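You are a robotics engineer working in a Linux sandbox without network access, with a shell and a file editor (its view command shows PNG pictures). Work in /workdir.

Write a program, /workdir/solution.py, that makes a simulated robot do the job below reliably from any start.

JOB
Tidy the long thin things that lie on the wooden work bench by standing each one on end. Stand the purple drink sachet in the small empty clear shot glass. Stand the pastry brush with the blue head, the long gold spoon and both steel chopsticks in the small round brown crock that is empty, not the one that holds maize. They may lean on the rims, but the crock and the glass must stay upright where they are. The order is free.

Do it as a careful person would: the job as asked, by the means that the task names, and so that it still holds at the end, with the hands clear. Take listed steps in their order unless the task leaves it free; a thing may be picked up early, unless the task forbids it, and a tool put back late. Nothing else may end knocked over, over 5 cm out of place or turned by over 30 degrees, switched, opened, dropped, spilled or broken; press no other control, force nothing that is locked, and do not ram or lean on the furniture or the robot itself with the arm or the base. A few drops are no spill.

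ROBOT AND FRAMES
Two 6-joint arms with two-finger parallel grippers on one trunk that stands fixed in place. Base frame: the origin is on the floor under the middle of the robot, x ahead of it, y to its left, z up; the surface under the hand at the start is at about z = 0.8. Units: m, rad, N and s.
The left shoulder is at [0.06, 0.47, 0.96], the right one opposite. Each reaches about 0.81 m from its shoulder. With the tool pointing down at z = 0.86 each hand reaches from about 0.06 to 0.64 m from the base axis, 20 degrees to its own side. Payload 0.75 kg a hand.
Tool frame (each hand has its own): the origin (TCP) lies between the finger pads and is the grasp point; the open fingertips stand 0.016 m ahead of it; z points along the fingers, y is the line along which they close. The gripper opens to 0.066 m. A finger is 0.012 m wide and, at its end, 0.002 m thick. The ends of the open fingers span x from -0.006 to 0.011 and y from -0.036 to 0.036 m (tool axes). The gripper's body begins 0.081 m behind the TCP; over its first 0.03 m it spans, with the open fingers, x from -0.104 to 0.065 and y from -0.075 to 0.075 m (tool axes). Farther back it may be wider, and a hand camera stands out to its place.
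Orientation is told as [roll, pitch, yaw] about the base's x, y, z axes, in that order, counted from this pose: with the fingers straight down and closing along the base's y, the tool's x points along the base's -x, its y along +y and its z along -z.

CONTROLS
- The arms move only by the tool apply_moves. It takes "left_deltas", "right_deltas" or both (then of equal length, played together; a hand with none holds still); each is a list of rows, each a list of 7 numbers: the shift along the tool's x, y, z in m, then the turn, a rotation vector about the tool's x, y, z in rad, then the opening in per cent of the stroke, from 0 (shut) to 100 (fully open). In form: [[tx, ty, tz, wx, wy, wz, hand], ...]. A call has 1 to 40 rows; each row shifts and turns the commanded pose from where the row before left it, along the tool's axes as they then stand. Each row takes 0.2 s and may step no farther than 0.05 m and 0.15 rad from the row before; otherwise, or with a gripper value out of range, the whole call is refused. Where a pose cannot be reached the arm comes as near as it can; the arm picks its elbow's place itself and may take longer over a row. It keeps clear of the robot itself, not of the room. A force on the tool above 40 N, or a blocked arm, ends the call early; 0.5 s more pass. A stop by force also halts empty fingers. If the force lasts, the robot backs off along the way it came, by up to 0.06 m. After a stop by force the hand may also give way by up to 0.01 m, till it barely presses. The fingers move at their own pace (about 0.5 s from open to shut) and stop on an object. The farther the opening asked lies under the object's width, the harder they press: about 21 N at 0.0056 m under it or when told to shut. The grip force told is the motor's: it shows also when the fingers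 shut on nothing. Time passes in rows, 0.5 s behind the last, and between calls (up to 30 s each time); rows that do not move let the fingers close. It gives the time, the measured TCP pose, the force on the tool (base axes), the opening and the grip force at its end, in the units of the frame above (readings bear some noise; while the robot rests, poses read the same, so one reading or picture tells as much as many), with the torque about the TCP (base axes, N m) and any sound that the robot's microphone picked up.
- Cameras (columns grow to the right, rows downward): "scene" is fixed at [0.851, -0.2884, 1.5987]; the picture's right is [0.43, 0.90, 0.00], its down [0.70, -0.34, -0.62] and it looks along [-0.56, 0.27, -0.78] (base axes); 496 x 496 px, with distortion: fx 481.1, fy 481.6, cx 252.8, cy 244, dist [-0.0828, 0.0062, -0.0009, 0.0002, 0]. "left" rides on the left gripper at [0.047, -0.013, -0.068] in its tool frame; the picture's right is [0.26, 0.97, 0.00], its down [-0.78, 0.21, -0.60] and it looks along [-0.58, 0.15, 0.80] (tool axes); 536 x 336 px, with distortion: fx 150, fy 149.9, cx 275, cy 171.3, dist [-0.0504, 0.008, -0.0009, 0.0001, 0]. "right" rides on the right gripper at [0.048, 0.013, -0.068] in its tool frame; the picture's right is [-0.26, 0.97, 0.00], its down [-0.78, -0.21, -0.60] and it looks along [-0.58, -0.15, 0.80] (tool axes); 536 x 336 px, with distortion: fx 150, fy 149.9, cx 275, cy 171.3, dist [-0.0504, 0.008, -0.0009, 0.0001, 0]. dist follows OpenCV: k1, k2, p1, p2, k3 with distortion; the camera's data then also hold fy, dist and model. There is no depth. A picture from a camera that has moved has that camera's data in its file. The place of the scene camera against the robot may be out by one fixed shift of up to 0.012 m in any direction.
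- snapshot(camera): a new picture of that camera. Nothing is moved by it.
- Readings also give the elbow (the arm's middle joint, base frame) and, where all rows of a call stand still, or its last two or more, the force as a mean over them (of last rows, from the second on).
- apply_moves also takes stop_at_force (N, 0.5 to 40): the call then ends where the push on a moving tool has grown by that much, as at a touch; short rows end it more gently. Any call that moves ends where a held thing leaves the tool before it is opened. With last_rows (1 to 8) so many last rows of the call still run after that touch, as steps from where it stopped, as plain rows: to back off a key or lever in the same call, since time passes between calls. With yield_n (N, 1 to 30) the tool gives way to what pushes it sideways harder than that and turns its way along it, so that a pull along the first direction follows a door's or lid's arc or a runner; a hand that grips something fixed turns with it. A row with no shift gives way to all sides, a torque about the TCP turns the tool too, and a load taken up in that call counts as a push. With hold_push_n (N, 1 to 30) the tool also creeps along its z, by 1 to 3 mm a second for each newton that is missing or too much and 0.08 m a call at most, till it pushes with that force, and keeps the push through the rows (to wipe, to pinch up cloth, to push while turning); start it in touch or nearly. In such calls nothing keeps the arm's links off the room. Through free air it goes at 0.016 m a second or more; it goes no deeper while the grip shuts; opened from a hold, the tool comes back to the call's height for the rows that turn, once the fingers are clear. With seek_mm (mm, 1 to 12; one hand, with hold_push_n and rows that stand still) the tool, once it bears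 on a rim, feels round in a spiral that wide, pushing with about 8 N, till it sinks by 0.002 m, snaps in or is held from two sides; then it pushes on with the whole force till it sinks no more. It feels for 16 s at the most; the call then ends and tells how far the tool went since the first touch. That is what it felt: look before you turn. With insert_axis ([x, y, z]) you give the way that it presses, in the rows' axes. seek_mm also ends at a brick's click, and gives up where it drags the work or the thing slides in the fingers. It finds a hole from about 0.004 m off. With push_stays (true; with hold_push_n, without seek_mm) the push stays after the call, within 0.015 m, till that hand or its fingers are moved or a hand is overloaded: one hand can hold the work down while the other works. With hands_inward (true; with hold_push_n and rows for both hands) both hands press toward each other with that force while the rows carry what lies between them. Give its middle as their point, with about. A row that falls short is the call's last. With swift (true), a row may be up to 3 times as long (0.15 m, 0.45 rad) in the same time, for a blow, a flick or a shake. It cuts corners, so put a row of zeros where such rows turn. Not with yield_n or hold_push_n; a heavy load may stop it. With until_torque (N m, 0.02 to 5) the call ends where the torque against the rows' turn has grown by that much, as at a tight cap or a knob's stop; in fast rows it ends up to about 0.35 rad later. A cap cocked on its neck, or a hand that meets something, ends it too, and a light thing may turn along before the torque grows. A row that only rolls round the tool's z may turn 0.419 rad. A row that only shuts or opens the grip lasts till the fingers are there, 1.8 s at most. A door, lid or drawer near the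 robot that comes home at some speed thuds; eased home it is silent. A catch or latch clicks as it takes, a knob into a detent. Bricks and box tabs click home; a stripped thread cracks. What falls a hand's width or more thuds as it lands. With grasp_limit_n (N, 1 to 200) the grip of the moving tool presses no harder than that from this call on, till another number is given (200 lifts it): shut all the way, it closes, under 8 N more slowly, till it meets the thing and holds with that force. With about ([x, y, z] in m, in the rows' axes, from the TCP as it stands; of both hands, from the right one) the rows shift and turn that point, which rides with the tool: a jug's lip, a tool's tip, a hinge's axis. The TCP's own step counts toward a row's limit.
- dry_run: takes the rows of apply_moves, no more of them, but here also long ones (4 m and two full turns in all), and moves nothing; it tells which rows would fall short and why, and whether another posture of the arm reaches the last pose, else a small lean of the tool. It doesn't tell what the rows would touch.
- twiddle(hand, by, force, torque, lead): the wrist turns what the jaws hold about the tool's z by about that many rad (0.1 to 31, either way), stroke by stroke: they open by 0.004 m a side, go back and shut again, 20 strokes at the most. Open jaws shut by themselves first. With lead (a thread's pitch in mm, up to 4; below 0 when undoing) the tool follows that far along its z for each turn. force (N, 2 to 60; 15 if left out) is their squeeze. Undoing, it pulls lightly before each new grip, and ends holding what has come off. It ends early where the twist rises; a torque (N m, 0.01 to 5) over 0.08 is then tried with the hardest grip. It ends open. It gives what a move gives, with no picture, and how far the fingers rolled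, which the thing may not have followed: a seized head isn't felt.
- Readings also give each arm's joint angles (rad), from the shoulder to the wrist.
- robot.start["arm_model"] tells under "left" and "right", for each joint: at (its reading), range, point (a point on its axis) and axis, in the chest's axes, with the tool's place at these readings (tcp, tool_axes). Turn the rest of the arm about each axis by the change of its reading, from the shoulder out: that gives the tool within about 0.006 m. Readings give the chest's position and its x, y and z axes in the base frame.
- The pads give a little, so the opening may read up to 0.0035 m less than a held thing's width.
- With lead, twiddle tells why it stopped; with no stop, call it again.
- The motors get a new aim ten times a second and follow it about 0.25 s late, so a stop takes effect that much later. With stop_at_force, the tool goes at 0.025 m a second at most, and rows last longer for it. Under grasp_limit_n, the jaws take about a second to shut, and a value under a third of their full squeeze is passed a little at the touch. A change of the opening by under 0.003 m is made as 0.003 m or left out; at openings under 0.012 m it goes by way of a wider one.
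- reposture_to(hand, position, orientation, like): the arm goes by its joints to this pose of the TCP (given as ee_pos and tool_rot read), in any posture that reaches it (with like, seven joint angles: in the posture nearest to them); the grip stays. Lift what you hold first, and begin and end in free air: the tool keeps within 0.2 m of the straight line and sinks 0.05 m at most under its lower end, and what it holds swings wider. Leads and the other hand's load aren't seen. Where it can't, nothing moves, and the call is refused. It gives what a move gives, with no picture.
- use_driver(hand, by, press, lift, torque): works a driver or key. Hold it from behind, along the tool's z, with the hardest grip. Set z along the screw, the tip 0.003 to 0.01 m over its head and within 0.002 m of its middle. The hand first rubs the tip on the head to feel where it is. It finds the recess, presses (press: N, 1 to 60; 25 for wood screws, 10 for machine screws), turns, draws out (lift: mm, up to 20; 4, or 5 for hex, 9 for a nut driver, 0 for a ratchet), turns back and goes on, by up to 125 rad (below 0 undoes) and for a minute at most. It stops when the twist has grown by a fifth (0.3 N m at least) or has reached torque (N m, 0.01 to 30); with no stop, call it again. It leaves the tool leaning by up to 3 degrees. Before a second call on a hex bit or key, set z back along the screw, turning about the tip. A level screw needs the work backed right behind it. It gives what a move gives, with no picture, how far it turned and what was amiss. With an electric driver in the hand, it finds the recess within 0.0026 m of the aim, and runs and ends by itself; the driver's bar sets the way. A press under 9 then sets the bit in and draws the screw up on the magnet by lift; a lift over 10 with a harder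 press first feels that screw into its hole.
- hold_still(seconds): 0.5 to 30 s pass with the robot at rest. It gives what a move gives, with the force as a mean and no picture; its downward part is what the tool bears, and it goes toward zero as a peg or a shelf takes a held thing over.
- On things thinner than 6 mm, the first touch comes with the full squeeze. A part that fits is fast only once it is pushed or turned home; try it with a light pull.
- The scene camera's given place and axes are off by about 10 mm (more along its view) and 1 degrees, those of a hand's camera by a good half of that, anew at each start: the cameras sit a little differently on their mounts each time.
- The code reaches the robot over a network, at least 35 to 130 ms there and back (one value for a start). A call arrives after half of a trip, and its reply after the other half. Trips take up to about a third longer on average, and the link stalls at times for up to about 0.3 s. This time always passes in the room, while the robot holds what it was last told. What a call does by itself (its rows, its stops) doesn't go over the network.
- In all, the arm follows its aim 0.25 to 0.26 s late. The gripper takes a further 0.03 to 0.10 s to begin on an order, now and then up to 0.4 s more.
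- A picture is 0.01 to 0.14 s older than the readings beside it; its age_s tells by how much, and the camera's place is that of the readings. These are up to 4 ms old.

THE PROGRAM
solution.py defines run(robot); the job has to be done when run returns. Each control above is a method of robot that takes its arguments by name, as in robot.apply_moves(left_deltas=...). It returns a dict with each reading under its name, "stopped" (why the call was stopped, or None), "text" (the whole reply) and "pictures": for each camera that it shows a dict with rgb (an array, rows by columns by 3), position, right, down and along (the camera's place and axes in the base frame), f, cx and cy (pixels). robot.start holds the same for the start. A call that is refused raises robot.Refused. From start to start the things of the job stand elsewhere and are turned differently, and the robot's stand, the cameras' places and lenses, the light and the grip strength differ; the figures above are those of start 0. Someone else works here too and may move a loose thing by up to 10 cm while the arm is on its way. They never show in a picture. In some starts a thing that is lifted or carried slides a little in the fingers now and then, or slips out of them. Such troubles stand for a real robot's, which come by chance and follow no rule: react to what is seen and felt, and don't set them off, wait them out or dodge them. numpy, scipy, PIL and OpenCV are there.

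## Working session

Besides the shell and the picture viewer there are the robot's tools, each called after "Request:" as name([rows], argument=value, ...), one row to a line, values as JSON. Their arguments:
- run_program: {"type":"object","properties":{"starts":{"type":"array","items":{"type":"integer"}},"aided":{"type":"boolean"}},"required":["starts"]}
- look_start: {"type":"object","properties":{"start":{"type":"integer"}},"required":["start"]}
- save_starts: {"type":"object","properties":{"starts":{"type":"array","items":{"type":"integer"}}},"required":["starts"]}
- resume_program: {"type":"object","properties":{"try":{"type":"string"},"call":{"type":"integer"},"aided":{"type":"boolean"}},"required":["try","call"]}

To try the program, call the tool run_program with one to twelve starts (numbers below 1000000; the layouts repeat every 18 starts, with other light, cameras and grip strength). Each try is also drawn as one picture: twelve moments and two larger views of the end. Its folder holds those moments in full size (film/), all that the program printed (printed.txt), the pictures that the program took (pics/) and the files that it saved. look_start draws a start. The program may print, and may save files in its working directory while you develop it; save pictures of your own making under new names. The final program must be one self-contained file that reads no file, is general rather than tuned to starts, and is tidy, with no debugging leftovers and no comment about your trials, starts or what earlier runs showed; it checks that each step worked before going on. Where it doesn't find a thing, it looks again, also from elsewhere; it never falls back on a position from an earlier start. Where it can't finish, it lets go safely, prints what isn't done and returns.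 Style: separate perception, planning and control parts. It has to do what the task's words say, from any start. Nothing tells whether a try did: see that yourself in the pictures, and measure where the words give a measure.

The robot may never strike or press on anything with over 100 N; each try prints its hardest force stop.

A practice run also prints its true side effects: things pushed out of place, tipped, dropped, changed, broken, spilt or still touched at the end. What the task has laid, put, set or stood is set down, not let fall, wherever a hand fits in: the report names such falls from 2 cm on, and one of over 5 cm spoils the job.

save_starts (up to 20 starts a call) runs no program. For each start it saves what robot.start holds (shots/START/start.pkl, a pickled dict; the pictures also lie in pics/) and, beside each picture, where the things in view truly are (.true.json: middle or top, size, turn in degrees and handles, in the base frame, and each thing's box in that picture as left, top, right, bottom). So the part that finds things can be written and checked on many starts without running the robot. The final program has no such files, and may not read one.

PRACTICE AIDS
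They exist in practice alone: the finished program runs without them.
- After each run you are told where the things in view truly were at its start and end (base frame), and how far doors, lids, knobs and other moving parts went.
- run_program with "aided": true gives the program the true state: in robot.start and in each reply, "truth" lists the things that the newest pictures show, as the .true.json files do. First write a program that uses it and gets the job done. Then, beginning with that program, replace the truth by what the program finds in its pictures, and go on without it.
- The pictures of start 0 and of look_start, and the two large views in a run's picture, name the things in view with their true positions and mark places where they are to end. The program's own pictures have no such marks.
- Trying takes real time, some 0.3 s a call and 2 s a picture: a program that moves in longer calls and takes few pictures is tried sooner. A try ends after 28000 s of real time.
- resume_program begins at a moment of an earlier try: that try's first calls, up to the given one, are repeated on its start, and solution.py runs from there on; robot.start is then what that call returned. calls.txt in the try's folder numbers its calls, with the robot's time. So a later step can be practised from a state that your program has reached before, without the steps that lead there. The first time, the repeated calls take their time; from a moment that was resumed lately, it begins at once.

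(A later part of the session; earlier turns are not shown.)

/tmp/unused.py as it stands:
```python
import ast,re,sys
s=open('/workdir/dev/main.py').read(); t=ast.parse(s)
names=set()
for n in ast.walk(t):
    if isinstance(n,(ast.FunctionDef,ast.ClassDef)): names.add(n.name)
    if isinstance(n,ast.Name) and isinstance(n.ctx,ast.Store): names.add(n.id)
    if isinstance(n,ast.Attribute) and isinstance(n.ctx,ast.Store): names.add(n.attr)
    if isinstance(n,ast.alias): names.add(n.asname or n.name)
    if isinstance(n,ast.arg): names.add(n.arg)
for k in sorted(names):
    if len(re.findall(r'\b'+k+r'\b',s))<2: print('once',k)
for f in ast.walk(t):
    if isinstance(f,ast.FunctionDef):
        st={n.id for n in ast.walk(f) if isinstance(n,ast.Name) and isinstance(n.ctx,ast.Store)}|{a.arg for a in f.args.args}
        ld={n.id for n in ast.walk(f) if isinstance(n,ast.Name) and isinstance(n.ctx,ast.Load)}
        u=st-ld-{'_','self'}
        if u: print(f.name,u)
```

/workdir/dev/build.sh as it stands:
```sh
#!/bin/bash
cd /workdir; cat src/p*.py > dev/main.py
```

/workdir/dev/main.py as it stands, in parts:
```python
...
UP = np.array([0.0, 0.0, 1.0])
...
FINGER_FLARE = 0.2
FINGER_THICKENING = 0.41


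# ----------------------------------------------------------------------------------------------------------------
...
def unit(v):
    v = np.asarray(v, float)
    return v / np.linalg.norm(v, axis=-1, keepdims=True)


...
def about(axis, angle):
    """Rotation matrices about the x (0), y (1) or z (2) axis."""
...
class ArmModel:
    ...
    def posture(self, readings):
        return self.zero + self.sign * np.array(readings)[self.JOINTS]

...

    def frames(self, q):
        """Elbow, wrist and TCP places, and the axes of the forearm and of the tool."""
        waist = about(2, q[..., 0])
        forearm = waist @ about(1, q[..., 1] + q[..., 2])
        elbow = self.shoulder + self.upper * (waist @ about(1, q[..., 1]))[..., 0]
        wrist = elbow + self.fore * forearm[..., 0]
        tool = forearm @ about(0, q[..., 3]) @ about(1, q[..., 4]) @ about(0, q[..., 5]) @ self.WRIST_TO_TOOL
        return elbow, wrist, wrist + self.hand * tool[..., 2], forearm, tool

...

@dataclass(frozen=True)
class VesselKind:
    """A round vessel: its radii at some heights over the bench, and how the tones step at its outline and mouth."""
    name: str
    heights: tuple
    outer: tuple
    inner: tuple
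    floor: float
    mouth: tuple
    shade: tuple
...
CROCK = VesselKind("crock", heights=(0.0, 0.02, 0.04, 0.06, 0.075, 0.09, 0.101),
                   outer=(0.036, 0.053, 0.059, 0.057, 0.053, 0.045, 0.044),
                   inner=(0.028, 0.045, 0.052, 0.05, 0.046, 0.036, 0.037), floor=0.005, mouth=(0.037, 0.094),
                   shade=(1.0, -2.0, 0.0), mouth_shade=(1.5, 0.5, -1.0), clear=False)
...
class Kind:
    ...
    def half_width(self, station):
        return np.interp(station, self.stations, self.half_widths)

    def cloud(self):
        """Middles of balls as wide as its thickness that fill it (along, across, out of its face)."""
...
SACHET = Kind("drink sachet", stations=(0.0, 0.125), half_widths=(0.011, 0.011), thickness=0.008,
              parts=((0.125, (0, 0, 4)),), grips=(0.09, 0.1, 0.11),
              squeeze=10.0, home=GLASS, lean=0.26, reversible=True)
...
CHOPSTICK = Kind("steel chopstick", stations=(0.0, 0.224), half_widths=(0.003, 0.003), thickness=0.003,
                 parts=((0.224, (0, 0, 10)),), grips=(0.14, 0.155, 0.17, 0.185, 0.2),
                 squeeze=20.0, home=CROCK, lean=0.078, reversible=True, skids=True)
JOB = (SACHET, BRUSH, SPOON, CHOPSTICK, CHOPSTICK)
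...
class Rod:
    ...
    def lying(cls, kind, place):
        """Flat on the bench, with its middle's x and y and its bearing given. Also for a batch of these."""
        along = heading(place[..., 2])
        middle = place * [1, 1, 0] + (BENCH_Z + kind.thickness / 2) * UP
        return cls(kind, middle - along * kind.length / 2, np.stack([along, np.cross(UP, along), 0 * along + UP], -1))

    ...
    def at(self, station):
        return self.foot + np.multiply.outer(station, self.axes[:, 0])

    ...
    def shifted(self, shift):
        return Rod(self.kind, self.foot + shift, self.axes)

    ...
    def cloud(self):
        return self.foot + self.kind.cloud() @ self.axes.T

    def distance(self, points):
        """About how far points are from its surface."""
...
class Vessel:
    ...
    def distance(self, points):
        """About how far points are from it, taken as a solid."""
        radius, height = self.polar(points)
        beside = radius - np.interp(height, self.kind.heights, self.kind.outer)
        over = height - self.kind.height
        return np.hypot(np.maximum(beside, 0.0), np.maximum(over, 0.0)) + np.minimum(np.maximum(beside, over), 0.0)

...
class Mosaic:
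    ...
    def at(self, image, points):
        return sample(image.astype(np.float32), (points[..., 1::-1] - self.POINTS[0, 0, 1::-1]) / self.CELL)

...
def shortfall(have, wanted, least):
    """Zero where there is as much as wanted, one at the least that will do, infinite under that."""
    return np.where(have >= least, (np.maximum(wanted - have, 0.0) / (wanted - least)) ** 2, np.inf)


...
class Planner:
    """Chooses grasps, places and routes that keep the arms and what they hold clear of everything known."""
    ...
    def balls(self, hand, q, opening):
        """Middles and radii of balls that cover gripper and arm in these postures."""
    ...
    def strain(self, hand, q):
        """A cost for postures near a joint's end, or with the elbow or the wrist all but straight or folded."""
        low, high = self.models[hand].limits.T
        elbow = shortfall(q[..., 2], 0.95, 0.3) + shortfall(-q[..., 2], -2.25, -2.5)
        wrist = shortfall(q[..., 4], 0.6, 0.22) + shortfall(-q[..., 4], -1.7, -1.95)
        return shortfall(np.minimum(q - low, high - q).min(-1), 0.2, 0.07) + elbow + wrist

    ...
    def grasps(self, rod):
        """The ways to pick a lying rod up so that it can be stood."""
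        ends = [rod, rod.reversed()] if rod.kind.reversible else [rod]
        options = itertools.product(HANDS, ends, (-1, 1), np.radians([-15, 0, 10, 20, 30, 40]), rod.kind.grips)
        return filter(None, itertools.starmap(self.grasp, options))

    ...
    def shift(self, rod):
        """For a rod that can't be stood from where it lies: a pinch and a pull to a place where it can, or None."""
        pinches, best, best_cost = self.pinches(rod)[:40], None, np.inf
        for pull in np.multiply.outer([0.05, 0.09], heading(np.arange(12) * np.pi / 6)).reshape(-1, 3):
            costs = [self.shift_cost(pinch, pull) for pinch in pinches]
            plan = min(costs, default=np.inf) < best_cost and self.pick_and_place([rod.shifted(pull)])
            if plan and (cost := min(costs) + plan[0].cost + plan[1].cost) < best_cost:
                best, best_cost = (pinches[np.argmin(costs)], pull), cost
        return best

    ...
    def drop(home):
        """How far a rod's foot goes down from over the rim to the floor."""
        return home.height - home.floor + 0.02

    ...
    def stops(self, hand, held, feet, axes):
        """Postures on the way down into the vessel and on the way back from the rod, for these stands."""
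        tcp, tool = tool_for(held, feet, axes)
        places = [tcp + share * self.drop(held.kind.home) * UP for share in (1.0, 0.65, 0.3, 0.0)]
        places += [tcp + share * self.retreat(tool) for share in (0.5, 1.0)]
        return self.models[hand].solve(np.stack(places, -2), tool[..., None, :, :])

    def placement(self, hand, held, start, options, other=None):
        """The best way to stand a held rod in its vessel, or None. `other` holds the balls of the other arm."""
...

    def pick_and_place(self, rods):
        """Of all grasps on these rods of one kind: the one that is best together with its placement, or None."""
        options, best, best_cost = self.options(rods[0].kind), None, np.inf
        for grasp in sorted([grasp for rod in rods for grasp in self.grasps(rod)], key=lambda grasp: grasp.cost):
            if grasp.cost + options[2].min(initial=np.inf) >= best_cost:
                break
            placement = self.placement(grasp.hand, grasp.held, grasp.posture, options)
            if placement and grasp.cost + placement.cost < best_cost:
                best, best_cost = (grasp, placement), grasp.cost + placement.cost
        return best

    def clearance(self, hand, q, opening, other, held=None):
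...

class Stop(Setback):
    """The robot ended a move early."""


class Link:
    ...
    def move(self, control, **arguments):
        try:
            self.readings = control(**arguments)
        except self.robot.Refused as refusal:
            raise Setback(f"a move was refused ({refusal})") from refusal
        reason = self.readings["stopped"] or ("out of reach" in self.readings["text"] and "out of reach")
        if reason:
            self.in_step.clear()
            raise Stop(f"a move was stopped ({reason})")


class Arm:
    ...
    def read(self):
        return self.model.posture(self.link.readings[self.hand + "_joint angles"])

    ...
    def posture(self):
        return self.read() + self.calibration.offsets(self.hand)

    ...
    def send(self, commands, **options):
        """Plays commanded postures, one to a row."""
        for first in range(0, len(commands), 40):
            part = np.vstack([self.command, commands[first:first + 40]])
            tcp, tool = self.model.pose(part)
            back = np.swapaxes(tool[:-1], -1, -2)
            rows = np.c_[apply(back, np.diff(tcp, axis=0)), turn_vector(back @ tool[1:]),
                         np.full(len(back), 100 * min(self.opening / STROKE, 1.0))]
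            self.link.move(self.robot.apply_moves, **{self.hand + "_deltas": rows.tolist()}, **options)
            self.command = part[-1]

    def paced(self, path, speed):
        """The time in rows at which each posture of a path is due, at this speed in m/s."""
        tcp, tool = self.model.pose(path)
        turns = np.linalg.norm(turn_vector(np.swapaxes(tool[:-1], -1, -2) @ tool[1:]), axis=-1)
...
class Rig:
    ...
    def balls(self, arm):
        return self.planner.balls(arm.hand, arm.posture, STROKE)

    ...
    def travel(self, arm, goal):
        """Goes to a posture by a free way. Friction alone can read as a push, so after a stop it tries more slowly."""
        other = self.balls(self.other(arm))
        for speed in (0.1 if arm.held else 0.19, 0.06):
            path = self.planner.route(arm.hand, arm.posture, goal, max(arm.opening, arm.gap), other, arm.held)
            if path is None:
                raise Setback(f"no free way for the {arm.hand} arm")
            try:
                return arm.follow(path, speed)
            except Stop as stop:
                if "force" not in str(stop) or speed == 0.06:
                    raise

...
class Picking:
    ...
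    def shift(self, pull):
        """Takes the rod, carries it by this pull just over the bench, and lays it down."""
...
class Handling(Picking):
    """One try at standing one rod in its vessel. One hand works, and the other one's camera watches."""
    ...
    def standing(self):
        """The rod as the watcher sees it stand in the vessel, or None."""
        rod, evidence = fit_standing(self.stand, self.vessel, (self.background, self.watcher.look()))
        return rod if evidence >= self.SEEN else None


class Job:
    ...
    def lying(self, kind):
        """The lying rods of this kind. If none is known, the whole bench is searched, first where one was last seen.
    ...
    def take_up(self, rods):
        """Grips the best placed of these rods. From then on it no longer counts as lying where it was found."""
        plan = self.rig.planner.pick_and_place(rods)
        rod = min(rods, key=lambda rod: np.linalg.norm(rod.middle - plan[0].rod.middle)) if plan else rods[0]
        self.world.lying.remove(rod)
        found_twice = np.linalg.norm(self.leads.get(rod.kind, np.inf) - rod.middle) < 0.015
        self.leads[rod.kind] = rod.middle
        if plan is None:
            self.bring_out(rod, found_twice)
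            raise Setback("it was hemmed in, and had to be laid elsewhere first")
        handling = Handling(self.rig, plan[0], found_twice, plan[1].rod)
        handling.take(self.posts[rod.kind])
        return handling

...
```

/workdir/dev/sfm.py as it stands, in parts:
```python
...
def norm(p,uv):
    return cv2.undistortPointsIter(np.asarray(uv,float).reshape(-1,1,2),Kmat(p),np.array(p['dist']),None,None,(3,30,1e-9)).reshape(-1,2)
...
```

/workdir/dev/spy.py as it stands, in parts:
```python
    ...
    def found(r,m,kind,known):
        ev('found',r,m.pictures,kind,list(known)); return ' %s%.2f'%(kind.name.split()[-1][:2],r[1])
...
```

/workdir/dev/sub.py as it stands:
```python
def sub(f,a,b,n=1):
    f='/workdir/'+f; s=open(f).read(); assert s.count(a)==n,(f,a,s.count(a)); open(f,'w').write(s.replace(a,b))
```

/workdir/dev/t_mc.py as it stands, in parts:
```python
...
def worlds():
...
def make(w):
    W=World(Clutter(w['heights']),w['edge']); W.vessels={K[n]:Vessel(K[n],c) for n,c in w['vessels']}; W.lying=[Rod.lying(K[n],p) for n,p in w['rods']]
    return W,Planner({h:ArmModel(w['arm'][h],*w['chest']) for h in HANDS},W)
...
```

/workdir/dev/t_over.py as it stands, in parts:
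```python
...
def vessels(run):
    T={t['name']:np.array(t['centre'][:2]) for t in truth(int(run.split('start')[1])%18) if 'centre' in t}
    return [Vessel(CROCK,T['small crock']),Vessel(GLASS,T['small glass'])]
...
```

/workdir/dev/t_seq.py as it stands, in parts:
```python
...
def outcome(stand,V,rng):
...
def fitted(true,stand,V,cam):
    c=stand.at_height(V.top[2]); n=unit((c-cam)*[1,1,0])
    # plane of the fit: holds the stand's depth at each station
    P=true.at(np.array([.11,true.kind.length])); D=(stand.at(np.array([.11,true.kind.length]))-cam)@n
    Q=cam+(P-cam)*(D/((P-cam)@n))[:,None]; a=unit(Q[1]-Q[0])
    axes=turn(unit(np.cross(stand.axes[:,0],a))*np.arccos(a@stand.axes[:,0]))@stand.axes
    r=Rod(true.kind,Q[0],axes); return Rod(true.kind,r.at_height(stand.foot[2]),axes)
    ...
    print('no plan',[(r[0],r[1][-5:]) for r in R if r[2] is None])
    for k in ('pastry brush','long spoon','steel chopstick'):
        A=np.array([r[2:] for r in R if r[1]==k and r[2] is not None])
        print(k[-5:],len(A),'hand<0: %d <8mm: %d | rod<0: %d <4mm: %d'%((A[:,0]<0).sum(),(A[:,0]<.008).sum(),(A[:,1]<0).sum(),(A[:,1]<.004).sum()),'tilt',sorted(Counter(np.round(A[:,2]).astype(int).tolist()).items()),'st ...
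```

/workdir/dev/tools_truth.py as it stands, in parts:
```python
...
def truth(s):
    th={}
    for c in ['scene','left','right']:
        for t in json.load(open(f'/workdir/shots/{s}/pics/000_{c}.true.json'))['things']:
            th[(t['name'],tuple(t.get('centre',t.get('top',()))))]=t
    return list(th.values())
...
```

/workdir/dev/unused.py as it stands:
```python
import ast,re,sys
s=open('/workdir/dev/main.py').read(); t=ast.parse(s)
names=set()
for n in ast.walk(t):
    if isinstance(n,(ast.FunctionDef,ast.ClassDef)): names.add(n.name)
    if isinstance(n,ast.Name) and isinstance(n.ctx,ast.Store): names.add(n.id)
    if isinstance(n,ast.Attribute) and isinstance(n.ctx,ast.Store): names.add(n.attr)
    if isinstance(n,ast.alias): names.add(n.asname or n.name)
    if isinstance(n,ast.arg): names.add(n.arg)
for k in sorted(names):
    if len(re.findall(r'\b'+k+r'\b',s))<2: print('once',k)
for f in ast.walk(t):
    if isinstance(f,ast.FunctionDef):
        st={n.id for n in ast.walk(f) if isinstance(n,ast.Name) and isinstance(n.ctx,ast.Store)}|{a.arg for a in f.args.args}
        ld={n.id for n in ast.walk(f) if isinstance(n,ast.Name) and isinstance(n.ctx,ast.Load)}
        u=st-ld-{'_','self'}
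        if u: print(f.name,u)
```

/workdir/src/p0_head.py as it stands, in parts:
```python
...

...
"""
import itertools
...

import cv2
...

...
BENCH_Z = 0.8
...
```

```bash
cd /workdir && export OMP_NUM_THREADS=1 && grep -n "Stop\b" src/*.py && cd dev && python - <<'E'
from sub import sub
sub('src/p5_plan.py','''        """A cost for postures near a joint's end, or with the elbow or the wrist all but straight or folded."""
        low, high = self.models[hand].limits.T
        elbow = shortfall(q[..., 2], 0.95, 0.3) + shortfall(-q[..., 2], -2.25, -2.5)
''','''        """A cost for postures near a joint's end, or with the elbow or the wrist all but straight or folded."""
        (low, high), bend = self.models[hand].limits.T, q[..., 2]
        elbow = shortfall(bend, 0.95, 0.3) + 12 * shortfall(bend, STRETCHED, 0.3) + shortfall(-bend, -2.25, -2.5)
''')
sub('src/p0_head.py','FINGER_THICKENING = 0.41\n','FINGER_THICKENING = 0.41\nSTRETCHED = 0.7  # With the elbow bent by less, the joints\' friction reads as a large force along the arm.\n')
sub('src/p1_kin.py','''    def frames(self, q):''','''    def limit_stretch(self, q):
        """If this posture is a stretched one, takes its bend as the end of the elbow's range."""
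        if self.limits[2, 0] < q[2] < STRETCHED:
            self.limits[2, 0] = q[2]

    def frames(self, q):''')
sub('src/p6_ctl.py','''class Stop(Setback):
    """The robot ended a move early."""''','''class ForceStop(Setback):
    """The force that the robot reads ended a move early."""''')
sub('src/p6_ctl.py','''raise Stop(f"a move was stopped ({reason})")''','''raise (ForceStop if "force" in reason else Setback)(f"a move was stopped ({reason})")''')
sub('src/p6_ctl.py','''            except Stop as stop:
                if "force" not in str(stop) or speed == 0.06:''','''            except ForceStop:
                if speed == 0.06:''')
sub('src/p6_ctl.py','''        """Plays commanded postures, one to a row."""''','''        """Plays commanded postures, one to a row. After a stop by force, the arm isn't stretched that far again."""''')
sub('src/p6_ctl.py','''            self.link.move(self.robot.apply_moves, **{self.hand + "_deltas": rows.tolist()}, **options)
''','''            try:
                self.link.move(self.robot.apply_moves, **{self.hand + "_deltas": rows.tolist()}, **options)
            except ForceStop:
                self.model.limit_stretch(self.read())
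                raise
''')
E
cd .. && sh dev/build.sh && awk 'length>120' dev/main.py; cat > dev/t_elbow2.py <<'E'
from t_seq import *
def one(a):
    n,seed,lim=a
    w=worlds()[n]; W,P=make(w); rng=np.random.default_rng(seed*100+n); V=W.vessels[CROCK]; truth=[]; out=''
    for m in P.models.values(): m.limit_stretch(np.full(6,lim))
    for kind in JOB:
        rods=[r for r in W.lying if r.kind==kind]
        plan=P.pick_and_place(rods)
        if plan is None:
            r=rods[0]; W.lying.remove(r); t0=time.time(); s=P.shift(r); out+='%d lim %.2f shift %s %.0fs\n'%(n,lim,s and s[1],time.time()-t0)
            if not s: break
            rods=[r.shifted(s[1])]; W.lying+=rods; plan=P.pick_and_place(rods)
        g,pl=plan; st=pl.rod; W.lying.remove(min(rods,key=lambda r:np.linalg.norm(r.middle-g.rod.middle)))
        q=P.stops(g.hand,g.held,st.foot,st.axes); m,r=P.balls(g.hand,q,2*kind.half_width(.1)+P.RELEASE_GAP)
        clr=min([(t.distance(m)-r).min() for t in truth],default=1)
        pts=st.cloud()+np.linspace(0,P.drop(CROCK),9)[:,None,None]*UP
        rc=min([t.distance(pts).min()-kind.thickness/2 for t in truth],default=1)
        if kind==CHOPSTICK: out+='%d lim %.2f %s cost %.1f+%.1f (strain %.1f) bend %.2f/%.2f hand %.0f rod %.0f lean %.1f b%.0f\n'%(n,lim,g.hand[0],g.cost,pl.cost,P.strain(g.hand,q).max(),g.posture[2],q[:,2].min(),1000*clr,1000*rc,np.degrees(np.arccos(st.axes[2,0])),np.degrees(np.arctan2(st.axes[1,0],st.axes[0,0])))
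        if kind==SACHET: W.standing.append(st); continue
        true=outcome(st,V,rng); truth.append(true)
        side=st.axes[:,1]*[1,1,0]; side=unit(side)*(1 if side[0]<0 else -1)
        cam=V.top+about(2,rng.normal()*.4)@side*.18+.08*UP
        fit=fitted(true,st,V,cam); W.standing.append(fit)
        if fit.distance(st.at(kind.length))>.02: W.standing.append(st)
    return out
if __name__=='__main__':
    with mp.Pool(2) as p: print(''.join(p.map(one,[(n,s,l) for n in (10,13) for l in (1,.65) for s in range(3)])))
E
python dev/t_elbow2.py
```

```text
src/p6_ctl.py:11:class Stop(Setback):
src/p6_ctl.py:29:            raise Stop(f"a move was stopped ({reason})")
src/p6_ctl.py:209:            except Stop as stop:
10 lim 1.00 l cost 0.1+1.7 (strain 0.0) bend 2.04/1.91 hand 31 rod 5 lean 4.5 b135
10 lim 1.00 r cost 5.5+2.8 (strain 0.1) bend 0.59/0.80 hand 41 rod 6 lean 4.5 b-75
10 lim 1.00 l cost 0.1+1.8 (strain 0.0) bend 2.04/1.75 hand 30 rod 3 lean 4.5 b105
10 lim 1.00 r cost 5.5+2.5 (strain 0.1) bend 0.59/0.80 hand 37 rod 6 lean 4.5 b-75
10 lim 1.00 l cost 0.8+3.2 (strain 0.0) bend 2.18/1.13 hand 11 rod 17 lean 4.5 b-30
10 lim 1.00 r cost 5.5+3.3 (strain 0.1) bend 0.59/0.80 hand 36 rod 7 lean 4.5 b-75
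10 lim 0.65 l cost 0.1+1.7 (strain 0.0) bend 2.04/1.91 hand 31 rod 5 lean 4.5 b135
10 lim 0.65 shift [-0.09  0.    0.  ] 9s
10 lim 0.65 r cost 0.2+2.7 (strain 0.4) bend 1.63/0.84 hand 29 rod 3 lean 4.5 b-90
10 lim 0.65 l cost 0.1+1.8 (strain 0.0) bend 2.04/1.75 hand 30 rod 3 lean 4.5 b105
10 lim 0.65 shift [-0.09  0.    0.  ] 10s
10 lim 0.65 r cost 0.2+2.4 (strain 0.4) bend 1.63/0.84 hand 25 rod 4 lean 4.5 b-90
10 lim 0.65 l cost 0.8+3.2 (strain 0.0) bend 2.18/1.13 hand 11 rod 17 lean 4.5 b-30
10 lim 0.65 shift [-0.09  0.    0.  ] 8s
10 lim 0.65 r cost 0.2+2.5 (strain 0.4) bend 1.63/0.84 hand 27 rod 4 lean 4.5 b-90
13 lim 1.00 l cost 0.0+1.1 (strain 0.0) bend 1.52/1.25 hand 34 rod 9 lean 4.5 b180
13 lim 1.00 r cost 0.1+4.1 (strain 0.0) bend 1.68/1.19 hand 6 rod -1 lean 4.5 b-135
13 lim 1.00 r cost 0.1+0.9 (strain 0.0) bend 1.65/1.04 hand 42 rod 6 lean 4.5 b180
13 lim 1.00 l cost 0.2+2.1 (strain 0.1) bend 1.59/0.71 hand 18 rod 5 lean 4.5 b-15
13 lim 1.00 l cost 0.0+1.0 (strain 0.0) bend 1.52/1.25 hand 40 rod 9 lean 4.5 b180
13 lim 1.00 r cost 0.1+3.9 (strain 0.0) bend 1.79/1.05 hand 14 rod -3 lean 4.5 b-135
13 lim 0.65 l cost 0.0+1.0 (strain 0.0) bend 1.52/1.28 hand 34 rod 9 lean 4.5 b-165
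13 lim 0.65 r cost 0.2+3.5 (strain 0.2) bend 1.87/0.82 hand 0 rod 2 lean 4.5 b-120
13 lim 0.65 r cost 0.0+0.9 (strain 0.0) bend 1.61/1.06 hand 42 rod 6 lean 4.5 b180
13 lim 0.65 l cost 0.1+4.3 (strain 0.0) bend 1.48/0.87 hand 12 rod 4 lean 5.6 b-150
13 lim 0.65 l cost 0.0+0.9 (strain 0.0) bend 1.52/1.28 hand 40 rod 8 lean 4.5 b-165
13 lim 0.65 r cost 0.2+4.1 (strain 0.3) bend 1.85/0.93 hand 8 rod 3 lean 4.5 b-135
```

```bash
cd /workdir && export OMP_NUM_THREADS=1 && cat > dev/t_order.py <<'E'
from t_seq import *
def ahead(P,rods):
    best=(np.inf,None)
    for rod in rods:
        plan=P.pick_and_place([rod])
        if not plan: continue
        c=plan[0].cost+plan[1].cost
        for o in rods:
            if o is not rod:
                W=P.world; Q=Planner(P.models,replace(W,lying=[r for r in W.lying if r is not rod],standing=W.standing+[plan[1].rod]))
                p2=Q.pick_and_place([o]); c+=p2[0].cost+p2[1].cost if p2 else 50
        if c<best[0]: best=(c,plan)
    return best[1]
def one(a):
    n,seed,var=a
    w=worlds()[n]; W,P=make(w); rng=np.random.default_rng(seed*100+n); V=W.vessels[CROCK]; truth=[]; out=[]
    for kind in JOB:
        rods=[r for r in W.lying if r.kind==kind]
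        plan=ahead(P,rods) if var=='ahead' else P.pick_and_place(rods)
        if plan is None: out.append((n,kind.name,None)); break
        g,pl=plan; st=pl.rod; W.lying.remove(min(rods,key=lambda r:np.linalg.norm(r.middle-g.rod.middle)))
        q=P.stops(g.hand,g.held,st.foot,st.axes); m,r=P.balls(g.hand,q,2*kind.half_width(.1)+P.RELEASE_GAP)
        clr=min([(t.distance(m)-r).min() for t in truth],default=1)
        pts=st.cloud()+np.linspace(0,P.drop(CROCK),9)[:,None,None]*UP
        rc=min([t.distance(pts).min()-kind.thickness/2 for t in truth if t.kind!=CHOPSTICK],default=1)
        out.append((n,kind.name,clr,rc,q[:,2].min(),g.posture[2],pl.cost,np.degrees(np.arccos(st.axes[2,0]))))
        if kind==SACHET: W.standing.append(st); continue
        true=outcome(st,V,rng); truth.append(true)
        side=st.axes[:,1]*[1,1,0]; side=unit(side)*(1 if side[0]<0 else -1)
        cam=V.top+about(2,rng.normal()*.4)@side*.18+.08*UP
        fit=fitted(true,st,V,cam); W.standing.append(fit)
        if fit.distance(st.at(kind.length))>.02: W.standing.append(st)
    return out
if __name__=='__main__':
  for var in sys.argv[2:]:
    with mp.Pool(2) as p: R=[o for r in p.map(one,[(n,s,var) for n in sorted(worlds()) for s in range(int(sys.argv[1]))]) for o in r]
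    print(var,'no plan',[(r[0],r[1][-5:]) for r in R if r[2] is None])
    for k in ('steel chopstick',):
        A=np.array([r[2:] for r in R if r[1]==k and r[2] is not None])
        print('  ',k[-5:],len(A),'hand<0: %d <8mm: %d <15mm: %d | rod<0: %d <4mm: %d'%((A[:,0]<0).sum(),(A[:,0]<.008).sum(),(A[:,0]<.015).sum(),(A[:,1]<0).sum(),(A[:,1]<.004).sum()),'bend',np.sort(A[:,2])[:6].round(2),'cost %.2f'%A[:,4].mean(),np.sort(A[:,4])[-8:].round(1),flush=True)
E
time python dev/t_order.py 5 greedy ahead
```

```text
greedy no plan []
   stick 180 hand<0: 1 <8mm: 3 <15mm: 11 | rod<0: 5 <4mm: 21 bend [0.62 0.62 0.62 0.71 0.71 0.71] cost 1.32 [3.4 3.8 3.9 4.1 4.5 4.6 4.9 5.7]
ahead no plan []
   stick 180 hand<0: 0 <8mm: 1 <15mm: 4 | rod<0: 1 <4mm: 20 bend [0.69 0.69 0.69 0.7  0.71 0.71] cost 1.21 [2.8 2.8 2.9 2.9 3.1 3.3 3.7 4.5]
real	4m55.894s
user	9m25.077s
sys	0m8.386s
```

```bash
cd /workdir/dev && export OMP_NUM_THREADS=1 && python - <<'E'
from sub import sub
sub('src/p5_plan.py','''@dataclass
class View:''','''@dataclass
class Plan:
    grasp: Grasp
    stand: Rod
    cost: float


@dataclass
class View:''')
sub('src/p5_plan.py','''self.pick_and_place([rod.shifted(pull)])
            if plan and (cost := min(costs) + plan[0].cost + plan[1].cost) < best_cost:''','''self.pick_and_place(rod.shifted(pull))
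            if plan and (cost := min(costs) + plan.cost) < best_cost:''')
sub('src/p5_plan.py','''    def pick_and_place(self, rods):
        """Of all grasps on these rods of one kind: the one that is best together with its placement, or None."""
        options, best, best_cost = self.options(rods[0].kind), None, np.inf
        for grasp in sorted([grasp for rod in rods for grasp in self.grasps(rod)], key=lambda grasp: grasp.cost):
''','''    def pick_and_place(self, rod):
        """The plan with that grasp on a lying rod which is best together with its placement, or None."""
        options, best, best_cost = self.options(rod.kind), None, np.inf
        for grasp in sorted(self.grasps(rod), key=lambda grasp: grasp.cost):
''')
sub('src/p5_plan.py','''            if placement and grasp.cost + placement.cost < best_cost:
                best, best_cost = (grasp, placement), grasp.cost + placement.cost
        return best
''','''            if placement and (cost := grasp.cost + placement.cost) < best_cost:
                best, best_cost = Plan(grasp, placement.rod, cost), cost
        return best

    def first_of(self, rods):
        """Which of these lying rods to stand first, so that the others go in well after it, and its plan or None."""
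        def total_cost(choice):
            rod, plan = choice
            if plan is None:
                return np.inf
            lying = [other for other in self.world.lying if other is not rod]
            after = Planner(self.models, replace(self.world, lying=lying, standing=self.world.standing + [plan.stand]))
            sequels = [after.pick_and_place(other) for other in rods if other is not rod]
            return plan.cost + sum(sequel.cost if sequel else 50.0 for sequel in sequels)

        return min([(rod, self.pick_and_place(rod)) for rod in rods], key=total_cost)
''')
sub('src/p7_job.py','''        """Grips the best placed of these rods. From then on it no longer counts as lying where it was found."""
        plan = self.rig.planner.pick_and_place(rods)
        rod = min(rods, key=lambda rod: np.linalg.norm(rod.middle - plan[0].rod.middle)) if plan else rods[0]
''','''        """Grips one of these rods. From then on it no longer counts as lying where it was found."""
        rod, plan = self.rig.planner.first_of(rods)
''')
sub('src/p7_job.py','Handling(self.rig, plan[0], found_twice, plan[1].rod)','Handling(self.rig, plan.grasp, found_twice, plan.stand)')
E
cd .. && sh dev/build.sh && awk 'length>120' dev/main.py; grep -n "pick_and_place\|plan\[" dev/main.py; cp dev/stub.py solution.py; cat dev/opts.json
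```

```text
1184:            plan = min(costs, default=np.inf) < best_cost and self.pick_and_place(rod.shifted(pull))
1264:    def pick_and_place(self, rod):
1283:            sequels = [after.pick_and_place(other) for other in rods if other is not rod]
1286:        return min([(rod, self.pick_and_place(rod)) for rod in rods], key=total_cost)
{}
```

Request:
run_program(starts=[607,604,606,608,611,610], aided=true)

```text
start 607: the program ran to its end; ended at 386 s after 178 calls; force stops 0; side effects: none; picture: runs/036_start607/film.png
truly, at the start (base frame, m): drink sachet middle [0.48, -0.13, 0.804], turned -180.0 degrees; shot top [0.453, -0.066, 0.808], turned -152.0 degrees; pastry brush middle [0.449, -0.368, 0.806], turned -43.0 degrees; long spoon middle [0.391, 0.444, 0.802], turned 7.0 degrees; steel chopstick middle [0.438, -0.182, 0.802], turned -7.0 degrees; steel chopstick middle [0.396, 0.23, 0.802], turned -136.0 degrees; small crock middle [0.53, 0.05, 0.851], turned 90.0 degrees; small glass middle [0.452, -0.067, 0.828], turned -152.0 degrees; rice wine bowl middle [0.63, 0.192, 0.823], turned 90.0 degrees; steel cup middle [0.655, 0.06, 0.839], turned 90.0 degrees; soybean measuring cup middle [0.635, 0.32, 0.85], turned -90.0 degrees
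truly, at the end (base frame, m): drink sachet middle [0.457, -0.05, 0.867], turned 72.0 degrees; shot top [0.453, -0.066, 0.808], turned -152.0 degrees; pastry brush middle [0.523, 0.016, 0.907], turned 72.0 degrees; crock top [0.53, 0.05, 0.805], turned 90.0 degrees; long spoon middle [0.528, 0.087, 0.908], turned -80.0 degrees; steel chopstick middle [0.49, 0.046, 0.913], turned 18.0 degrees; steel chopstick middle [0.563, 0.038, 0.917], turned -7.0 degrees
truly, parts that move: hand vacuum power button slides from 0 (shut) to 2 (open) mm: -0 at the start, -0 to -0 on the way, -0 at the end
cal 1 cr0.45/0.12 gl0.35/0.05 sa0.85 br0.61 sp0.53 ch0.83 ch0.63
[45] sache r-1 t30 s110 l15 b75 w0 A0.56 g20.1 H0.82,0 H0.76,1 S0.65,21deg
[66] brush r-1 t20 s185 l9 b-105 w180 A0.63 g16.7 H0.71,1 H0.86,0 S0.69,13deg
[88] spoon l-1 t0 s185 l12 b105 w180 A0.67 g7.2 H0.65,4 H0.63,4 H0.80,3 S0.79,13deg
[112] chops r-1 t0 s200 l4 b180 w160 A0.71 g4.6 H0.86,2 H0.86,1 S0.76,13deg
[135] chops l-1 t30 s200 l4 b-15 w40 A0.80 g4.6 H0.77,1 H0.79,0 S0.77,5deg br0.05 sp0.13 ch0.14 sa0.05Done: each thing was seen to stand in its vessel.
cpu 104

start 604: the program ran to its end; ended at 441 s after 192 calls; force stops 0; side effects: none; picture: runs/036_start604/film.png
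truly, at the start (base frame, m): drink sachet middle [0.411, -0.129, 0.804], turned -159.0 degrees; shot top [0.416, -0.019, 0.808], turned -160.0 degrees; pastry brush middle [0.375, -0.305, 0.806], turned -134.0 degrees; long spoon middle [0.471, 0.451, 0.802], turned -17.0 degrees; steel chopstick middle [0.517, -0.188, 0.802], turned 99.0 degrees; steel chopstick middle [0.459, 0.316, 0.802], turned -15.0 degrees; small crock middle [0.463, 0.147, 0.851], turned -26.0 degrees; small glass middle [0.415, -0.019, 0.828], turned -160.0 degrees; rice wine bowl middle [0.63, 0.192, 0.823], turned 90.0 degrees; soybean measuring cup middle [0.635, 0.32, 0.85], turned -90.0 degrees; steel cup middle [0.655, 0.06, 0.839], turned 90.0 degrees; tea cup middle [0.675, -0.03, 0.833], turned 90.0 degrees; fresh tofu block middle [0.763, 0.165, 0.828]; fresh tofu block middle [0.763, 0.275, 0.828]; steel tofu tray middle [0.763, 0.22, 0.807], turned -90.0 degrees
truly, at the end (base frame, m): drink sachet middle [0.416, -0.002, 0.868], turned 90.0 degrees; shot top [0.416, -0.019, 0.808], turned -160.0 degrees; pastry brush middle [0.434, 0.13, 0.907], turned 32.0 degrees; long spoon middle [0.476, 0.178, 0.899], turned -105.0 degrees; steel chopstick middle [0.464, 0.111, 0.917], turned -90.0 degrees; steel chopstick middle [0.433, 0.168, 0.916], turned -28.0 degrees
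truly, parts that move: hand vacuum power button slides from 0 (shut) to 2 (open) mm: -0 at the start, -0 to -0 on the way, -0 at the end
cal 1 cr0.49/0.12 gl0.34/0.03 sa0.78 br0.47 sp0.61 ch1.06 ch0.88
[45] sache r+1 t0 s90 l15 b90 w0 A0.55 g20.1 H0.61,1 H0.62,3 S0.59,22deg
[67] brush r+1 t20 s170 l9 b-150 w180 A0.69 g16.5 H0.68,4 H0.67,4 H0.65,2 S0.68,9deg
[93] spoon l-1 t10 s170 l12 b75 w180 A0.03Setback with the long spoon: it is no longer seen where it lay.
 sp0.51
[104] spoon l-1 t10 s170 l12 b75 w180 A0.67 g6.9 H0.67,2 H0.63,5 S0.66,23deg
[125] chops l-1 t0 s200 l4 b135 w160 A0.83 g4.8 H0.59,1 H0.57,4 S0.56,8deg
[152] chops r-1 t10 s170 l4 b-90 w180 A0.61 g4.8 H0.81,1 H0.79,1 S0.82,6deg br0.03 sp0.13 ch0.18 sa0.02Done: each thing was seen to stand in its vessel.
cpu 101

start 606: the program ran to its end; ended at 443 s after 190 calls; force stops 0; side effects: none; picture: runs/036_start606/film.png
truly, at the start (base frame, m): drink sachet middle [0.362, -0.177, 0.804], turned -141.0 degrees; shot top [0.542, -0.181, 0.808], turned 99.0 degrees; pastry brush middle [0.474, -0.362, 0.806], turned -129.0 degrees; long spoon middle [0.438, 0.361, 0.802], turned -35.0 degrees; steel chopstick middle [0.45, -0.23, 0.802], turned -180.0 degrees; steel chopstick middle [0.46, 0.25, 0.802], turned -180.0 degrees; small crock middle [0.422, 0.025, 0.851], turned 55.0 degrees; small glass middle [0.542, -0.18, 0.828], turned 99.0 degrees; rice wine bowl middle [0.63, 0.142, 0.823], turned 90.0 degrees; soybean measuring cup middle [0.635, 0.27, 0.85], turned -90.0 degrees; steel cup middle [0.655, 0.01, 0.839], turned 90.0 degrees; stone mortar middle [0.665, -0.22, 0.843], turned 90.0 degrees
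truly, at the end (base frame, m): drink sachet middle [0.557, -0.189, 0.867], turned 154.0 degrees; shot top [0.542, -0.181, 0.808], turned 99.0 degrees; pastry brush middle [0.42, -0.008, 0.907], turned 87.0 degrees; crock top [0.422, 0.025, 0.805], turned 55.0 degrees; long spoon middle [0.435, 0.058, 0.907], turned -107.0 degrees; steel chopstick middle [0.459, 0.038, 0.914], turned 46.0 degrees; steel chopstick middle [0.387, 0.033, 0.916], turned 169.0 degrees; garlic clove middle [0.604, -0.375, 0.81], turned 90.0 degrees
truly, parts that move: hand vacuum power button slides from 0 (shut) to 2 (open) mm: -0 at the start, -0 to -0 on the way, -0 at the end
cal 1 cr0.50/0.12 gl0.30/0.09 sa0.77 br0.62 sp0.68 ch0.88 ch0.59
[45] sache r+1 t10 s110 l15 b-30 w0 A0.52 g19.8 H0.87,8 H0.86,8 H0.79,1 S0.79,23deg
[70] brush r+1 t-15 s140 l9 b-90 w180 A0.57 g15.9 H0.64,5 H0.64,5 H0.71,6 S0.83,10deg
[96] spoon l-1 t0 s185 l12 b75 w180 A0.82 g6.9 H0.76,22 H0.81,22 H0.85,25 S0.75,16deg
[123] chops l-1 t0 s155 l4 b165 w160 A0.82 g4.6 H0.70,0 H0.75,2 S0.84,6deg
[149] chops r-1 t40 s200 l4 b0 w40 A0.87 g4.6 H0.85,1 H0.70,3 S0.68,16deg br0.05 sp0.05 ch0.05 sa0.06Done: each thing was seen to stand in its vessel.
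cpu 91

start 608: the program ran to its end; ended at 419 s after 186 calls; force stops 0; side effects: none; picture: runs/036_start608/film.png
truly, at the start (base frame, m): drink sachet middle [0.466, -0.197, 0.804], turned -55.0 degrees; shot top [0.578, -0.108, 0.808], turned -170.0 degrees; pastry brush middle [0.401, -0.421, 0.806], turned 39.0 degrees; long spoon middle [0.5, 0.359, 0.802], turned -9.0 degrees; steel chopstick middle [0.45, -0.28, 0.802], turned -180.0 degrees; steel chopstick middle [0.46, 0.117, 0.802], turned -44.0 degrees; small crock middle [0.453, -0.044, 0.851], turned -13.0 degrees; rice wine bowl middle [0.63, 0.092, 0.823], turned 90.0 degrees; soybean measuring cup middle [0.635, 0.22, 0.85], turned -90.0 degrees; small glass middle [0.577, -0.108, 0.828], turned -170.0 degrees; steel cup middle [0.655, -0.04, 0.839], turned 90.0 degrees; stone mortar middle [0.665, -0.27, 0.843], turned 90.0 degrees; tea cup middle [0.675, -0.13, 0.833], turned 90.0 degrees
truly, at the end (base frame, m): drink sachet middle [0.587, -0.094, 0.867], turned 54.0 degrees; shot top [0.578, -0.108, 0.808], turned -169.0 degrees; pastry brush middle [0.485, -0.033, 0.907], turned -166.0 degrees; crock top [0.453, -0.044, 0.805], turned -13.0 degrees; long spoon middle [0.421, -0.027, 0.908], turned -30.0 degrees; steel chopstick middle [0.463, -0.078, 0.917], turned -73.0 degrees; steel chopstick middle [0.461, -0.007, 0.917], turned -107.0 degrees; garlic clove middle [0.604, -0.425, 0.81], turned 90.0 degrees; side dish plate middle [0.62, -0.425, 0.81], turned 90.0 degrees; garlic clove middle [0.628, -0.425, 0.81], turned 90.0 degrees
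truly, parts that move: hand vacuum power button slides from 0 (shut) to 2 (open) mm: -0 at the start, -0 to -0 on the way, -0 at the end
cal 1 cr0.48/0.12 gl0.33/0.11 sa0.80 br0.63 sp0.54 ch0.87 ch0.66
[45] sache r-1 t0 s110 l15 b75 w21 A0.46 g19.7 H0.63,6 H0.64,6 H0.62,5 S0.61,22deg
[72] brush r+1 t0 s185 l9 b15 w0 A0.75 g16.8 H0.85,1 H0.83,4 S0.82,11deg
[96] spoon l-1 t10 s170 l12 b150 w180 A0.67 g7.0 H0.63,1 H0.74,5 S0.69,16deg
[119] chops l-1 t-15 s200 l4 b75 w180 A0.78 g4.4 H0.70,3 H0.65,2 H0.80,1 S0.85,6deg
[144] chops r+1 t0 s140 l4 b-75 w160 A0.66 g4.6 H0.82,7 H0.79,7 H0.80,6 S0.78,5deg br0.13 sp0.01 ch0.04 sa0.07Done: each thing was seen to stand in its vessel.
cpu 91

start 611: the program ran to its end; ended at 484 s after 219 calls; force stops 0; side effects: none; picture: runs/036_start611/film.png
truly, at the start (base frame, m): drink sachet middle [0.48, -0.18, 0.804], turned -180.0 degrees; shot top [0.516, -0.109, 0.808], turned 59.0 degrees; pastry brush middle [0.39, -0.357, 0.806], turned 67.0 degrees; long spoon middle [0.393, 0.345, 0.802], turned -27.0 degrees; steel chopstick middle [0.467, -0.226, 0.802], turned 172.0 degrees; steel chopstick middle [0.421, 0.13, 0.802], turned 2.0 degrees; small crock middle [0.477, 0.013, 0.851], turned -14.0 degrees; small glass middle [0.517, -0.108, 0.828], turned 59.0 degrees; rice wine bowl middle [0.63, 0.142, 0.823], turned 90.0 degrees; steel cup middle [0.655, 0.01, 0.839], turned 90.0 degrees; soybean measuring cup middle [0.635, 0.27, 0.85], turned -90.0 degrees; stone mortar middle [0.665, -0.22, 0.843], turned 90.0 degrees; tea cup middle [0.675, -0.08, 0.833], turned 90.0 degrees; garlic clove middle [0.604, -0.375, 0.81], turned 90.0 degrees; side dish plate middle [0.62, -0.375, 0.81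], turned 90.0 degrees; garlic clove middle [0.628, -0.375, 0.81], turned 90.0 degrees
truly, at the end (base frame, m): drink sachet middle [0.519, -0.092, 0.867], turned 77.0 degrees; shot top [0.516, -0.109, 0.808], turned 60.0 degrees; pastry brush middle [0.509, 0.021, 0.907], turned -166.0 degrees; crock top [0.477, 0.013, 0.805], turned -14.0 degrees; long spoon middle [0.442, 0.024, 0.907], turned -17.0 degrees; steel chopstick middle [0.462, -0.019, 0.917], turned -90.0 degrees; steel chopstick middle [0.486, 0.05, 0.917], turned -106.0 degrees; garlic clove middle [0.604, -0.375, 0.81], turned 90.0 degrees
truly, parts that move: hand vacuum power button slides from 0 (shut) to 2 (open) mm: -0 at the start, -0 to -0 on the way, -0 at the end
cal 1 cr0.51/0.11 gl0.32/0.10 sa0.79 br0.56 sp0.59 ch1.06 ch0.75
[45] sache r+1 t10 s100 l15 b75 w0 A0.62 g19.7 H0.69,10 H0.68,11 H0.60,10 S0.64,23deg
[70] brush r+1 t0 s185 l9 b15 w0 A0.78 g16.8 H0.62,11 H0.61,11 H0.61,12 S0.73,11deg
[98] spoon l-1 t0 s185 l12 b150 w180 A0.75 g7.1Setback with the long spoon: a move was stopped (stopped in row 9 (left hand): the held thing left the tool; the commanded pose is now the measured one).
 sp0.58
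[124] spoon l-1 t0 s185 l12 b150 w180 A0.74 g7.0 H0.48,4 H0.59,4 H0.62,1 S0.71,16deg
[149] chops r+1 t0 s155 l4 b-120 w160 A0.69 g4.6 H0.76,1 H0.76,1 S0.80,5deg
[171] chops l+1 t0 s200 l4 b75 w180 A0.74 g4.6 H0.69,5 H0.70,4 H0.78,10 S0.71,4deg br0.06 sp0.15 ch0.15 sa0.25 sa0.05Done: each thing was seen to stand in its vessel.
cpu 100

start 610: the program ran to its end; ended at 398 s after 174 calls; force stops 0; side effects: none; picture: runs/036_start610/film.png
truly, at the start (base frame, m): drink sachet middle [0.448, -0.181, 0.804], turned 126.0 degrees; shot top [0.536, -0.167, 0.808], turned 166.0 degrees; pastry brush middle [0.472, -0.387, 0.806], turned -51.0 degrees; long spoon middle [0.399, 0.324, 0.802], turned -74.0 degrees; steel chopstick middle [0.364, -0.225, 0.802], turned 86.0 degrees; steel chopstick middle [0.46, 0.2, 0.802], turned -180.0 degrees; small crock middle [0.45, -0.008, 0.851], turned 128.0 degrees; small glass middle [0.535, -0.167, 0.828], turned 166.0 degrees; rice wine bowl middle [0.63, 0.092, 0.823], turned 90.0 degrees; soybean measuring cup middle [0.635, 0.22, 0.85], turned -90.0 degrees; steel cup middle [0.655, -0.04, 0.839], turned 90.0 degrees; stone mortar middle [0.665, -0.27, 0.843], turned 90.0 degrees; garlic clove middle [0.604, -0.425, 0.81], turned 90.0 degrees; side dish plate middle [0.62, -0.425, 0.81], turned 90.0 degrees; garlic clove middle [0.628, -0.425, 0.81], turned 90.0 degrees; tea cup middle [0.675, -0.13, 0.833], turned 90.0 degrees
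truly, at the end (base frame, m): drink sachet middle [0.554, -0.169, 0.867], turned 172.0 degrees; shot top [0.537, -0.166, 0.808], turned 167.0 degrees; pastry brush middle [0.481, 0.003, 0.907], turned -166.0 degrees; crock top [0.45, -0.008, 0.805], turned 128.0 degrees; long spoon middle [0.414, -0.002, 0.909], turned -11.0 degrees; steel chopstick middle [0.447, -0.046, 0.916], turned -73.0 degrees; steel chopstick middle [0.45, 0.027, 0.898], turned 99.0 degrees; garlic clove middle [0.604, -0.425, 0.81], turned 90.0 degrees; side dish plate middle [0.62, -0.425, 0.81], turned 90.0 degrees; garlic clove middle [0.628, -0.425, 0.81], turned 90.0 degrees
truly, parts that move: hand vacuum power button slides from 0 (shut) to 2 (open) mm: -0 at the start, -0 to -0 on the way, -0 at the end
cal 1 cr0.50/0.15 gl0.34/0.08 sa0.82 br0.60 sp0.65 ch0.87 ch0.85
[45] sache r-1 t10 s110 l15 b-15 w0 A0.45 g19.9 H0.70,0 H0.84,2 S0.78,25deg
[65] brush r+1 t20 s155 l9 b15 w0 A0.70 g16.1 H0.58,2 H0.65,2 S0.73,10deg
[89] spoon l+1 t0 s140 l12 b165 w180 A0.73 g7.0 H0.64,3 H0.65,4 S0.61,14deg
[112] chops l+1 t0 s185 l4 b90 w160 A0.48 g4.6 H0.68,0 H0.80,5 S0.52,29deg
[133] chops r+1 t10 s140 l4 b-105 w160 A0.57 g4.6 H0.83,13 H0.82,13 H0.70,12 S0.74,7deg br0.06 sp0.15 ch0.10 sa0.06Done: each thing was seen to stand in its vessel.
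cpu 99
```

```bash
cd /workdir && cp dev/main.py solution.py && cp dev/main.py dev/solution_037.py && python dev/unused.py; awk 'length>120' solution.py; grep -n -i "truth\|open(\|pickle\|start [0-9]\|trial\|debug" solution.py
```

```text
79:        trials = best[random.integers(len(best), size=count)]
80:        trials = np.concatenate([best, trials + 0.6 ** step * np.asarray(spread) * random.normal(size=trials.shape)])
81:        scores = score(trials)
83:        best = trials[order]
700:    best, scores = search(lambda trials: vessel_scores(vessel.kind, trials, pictures), vessel.centre, 0.003, 5, 30)
```

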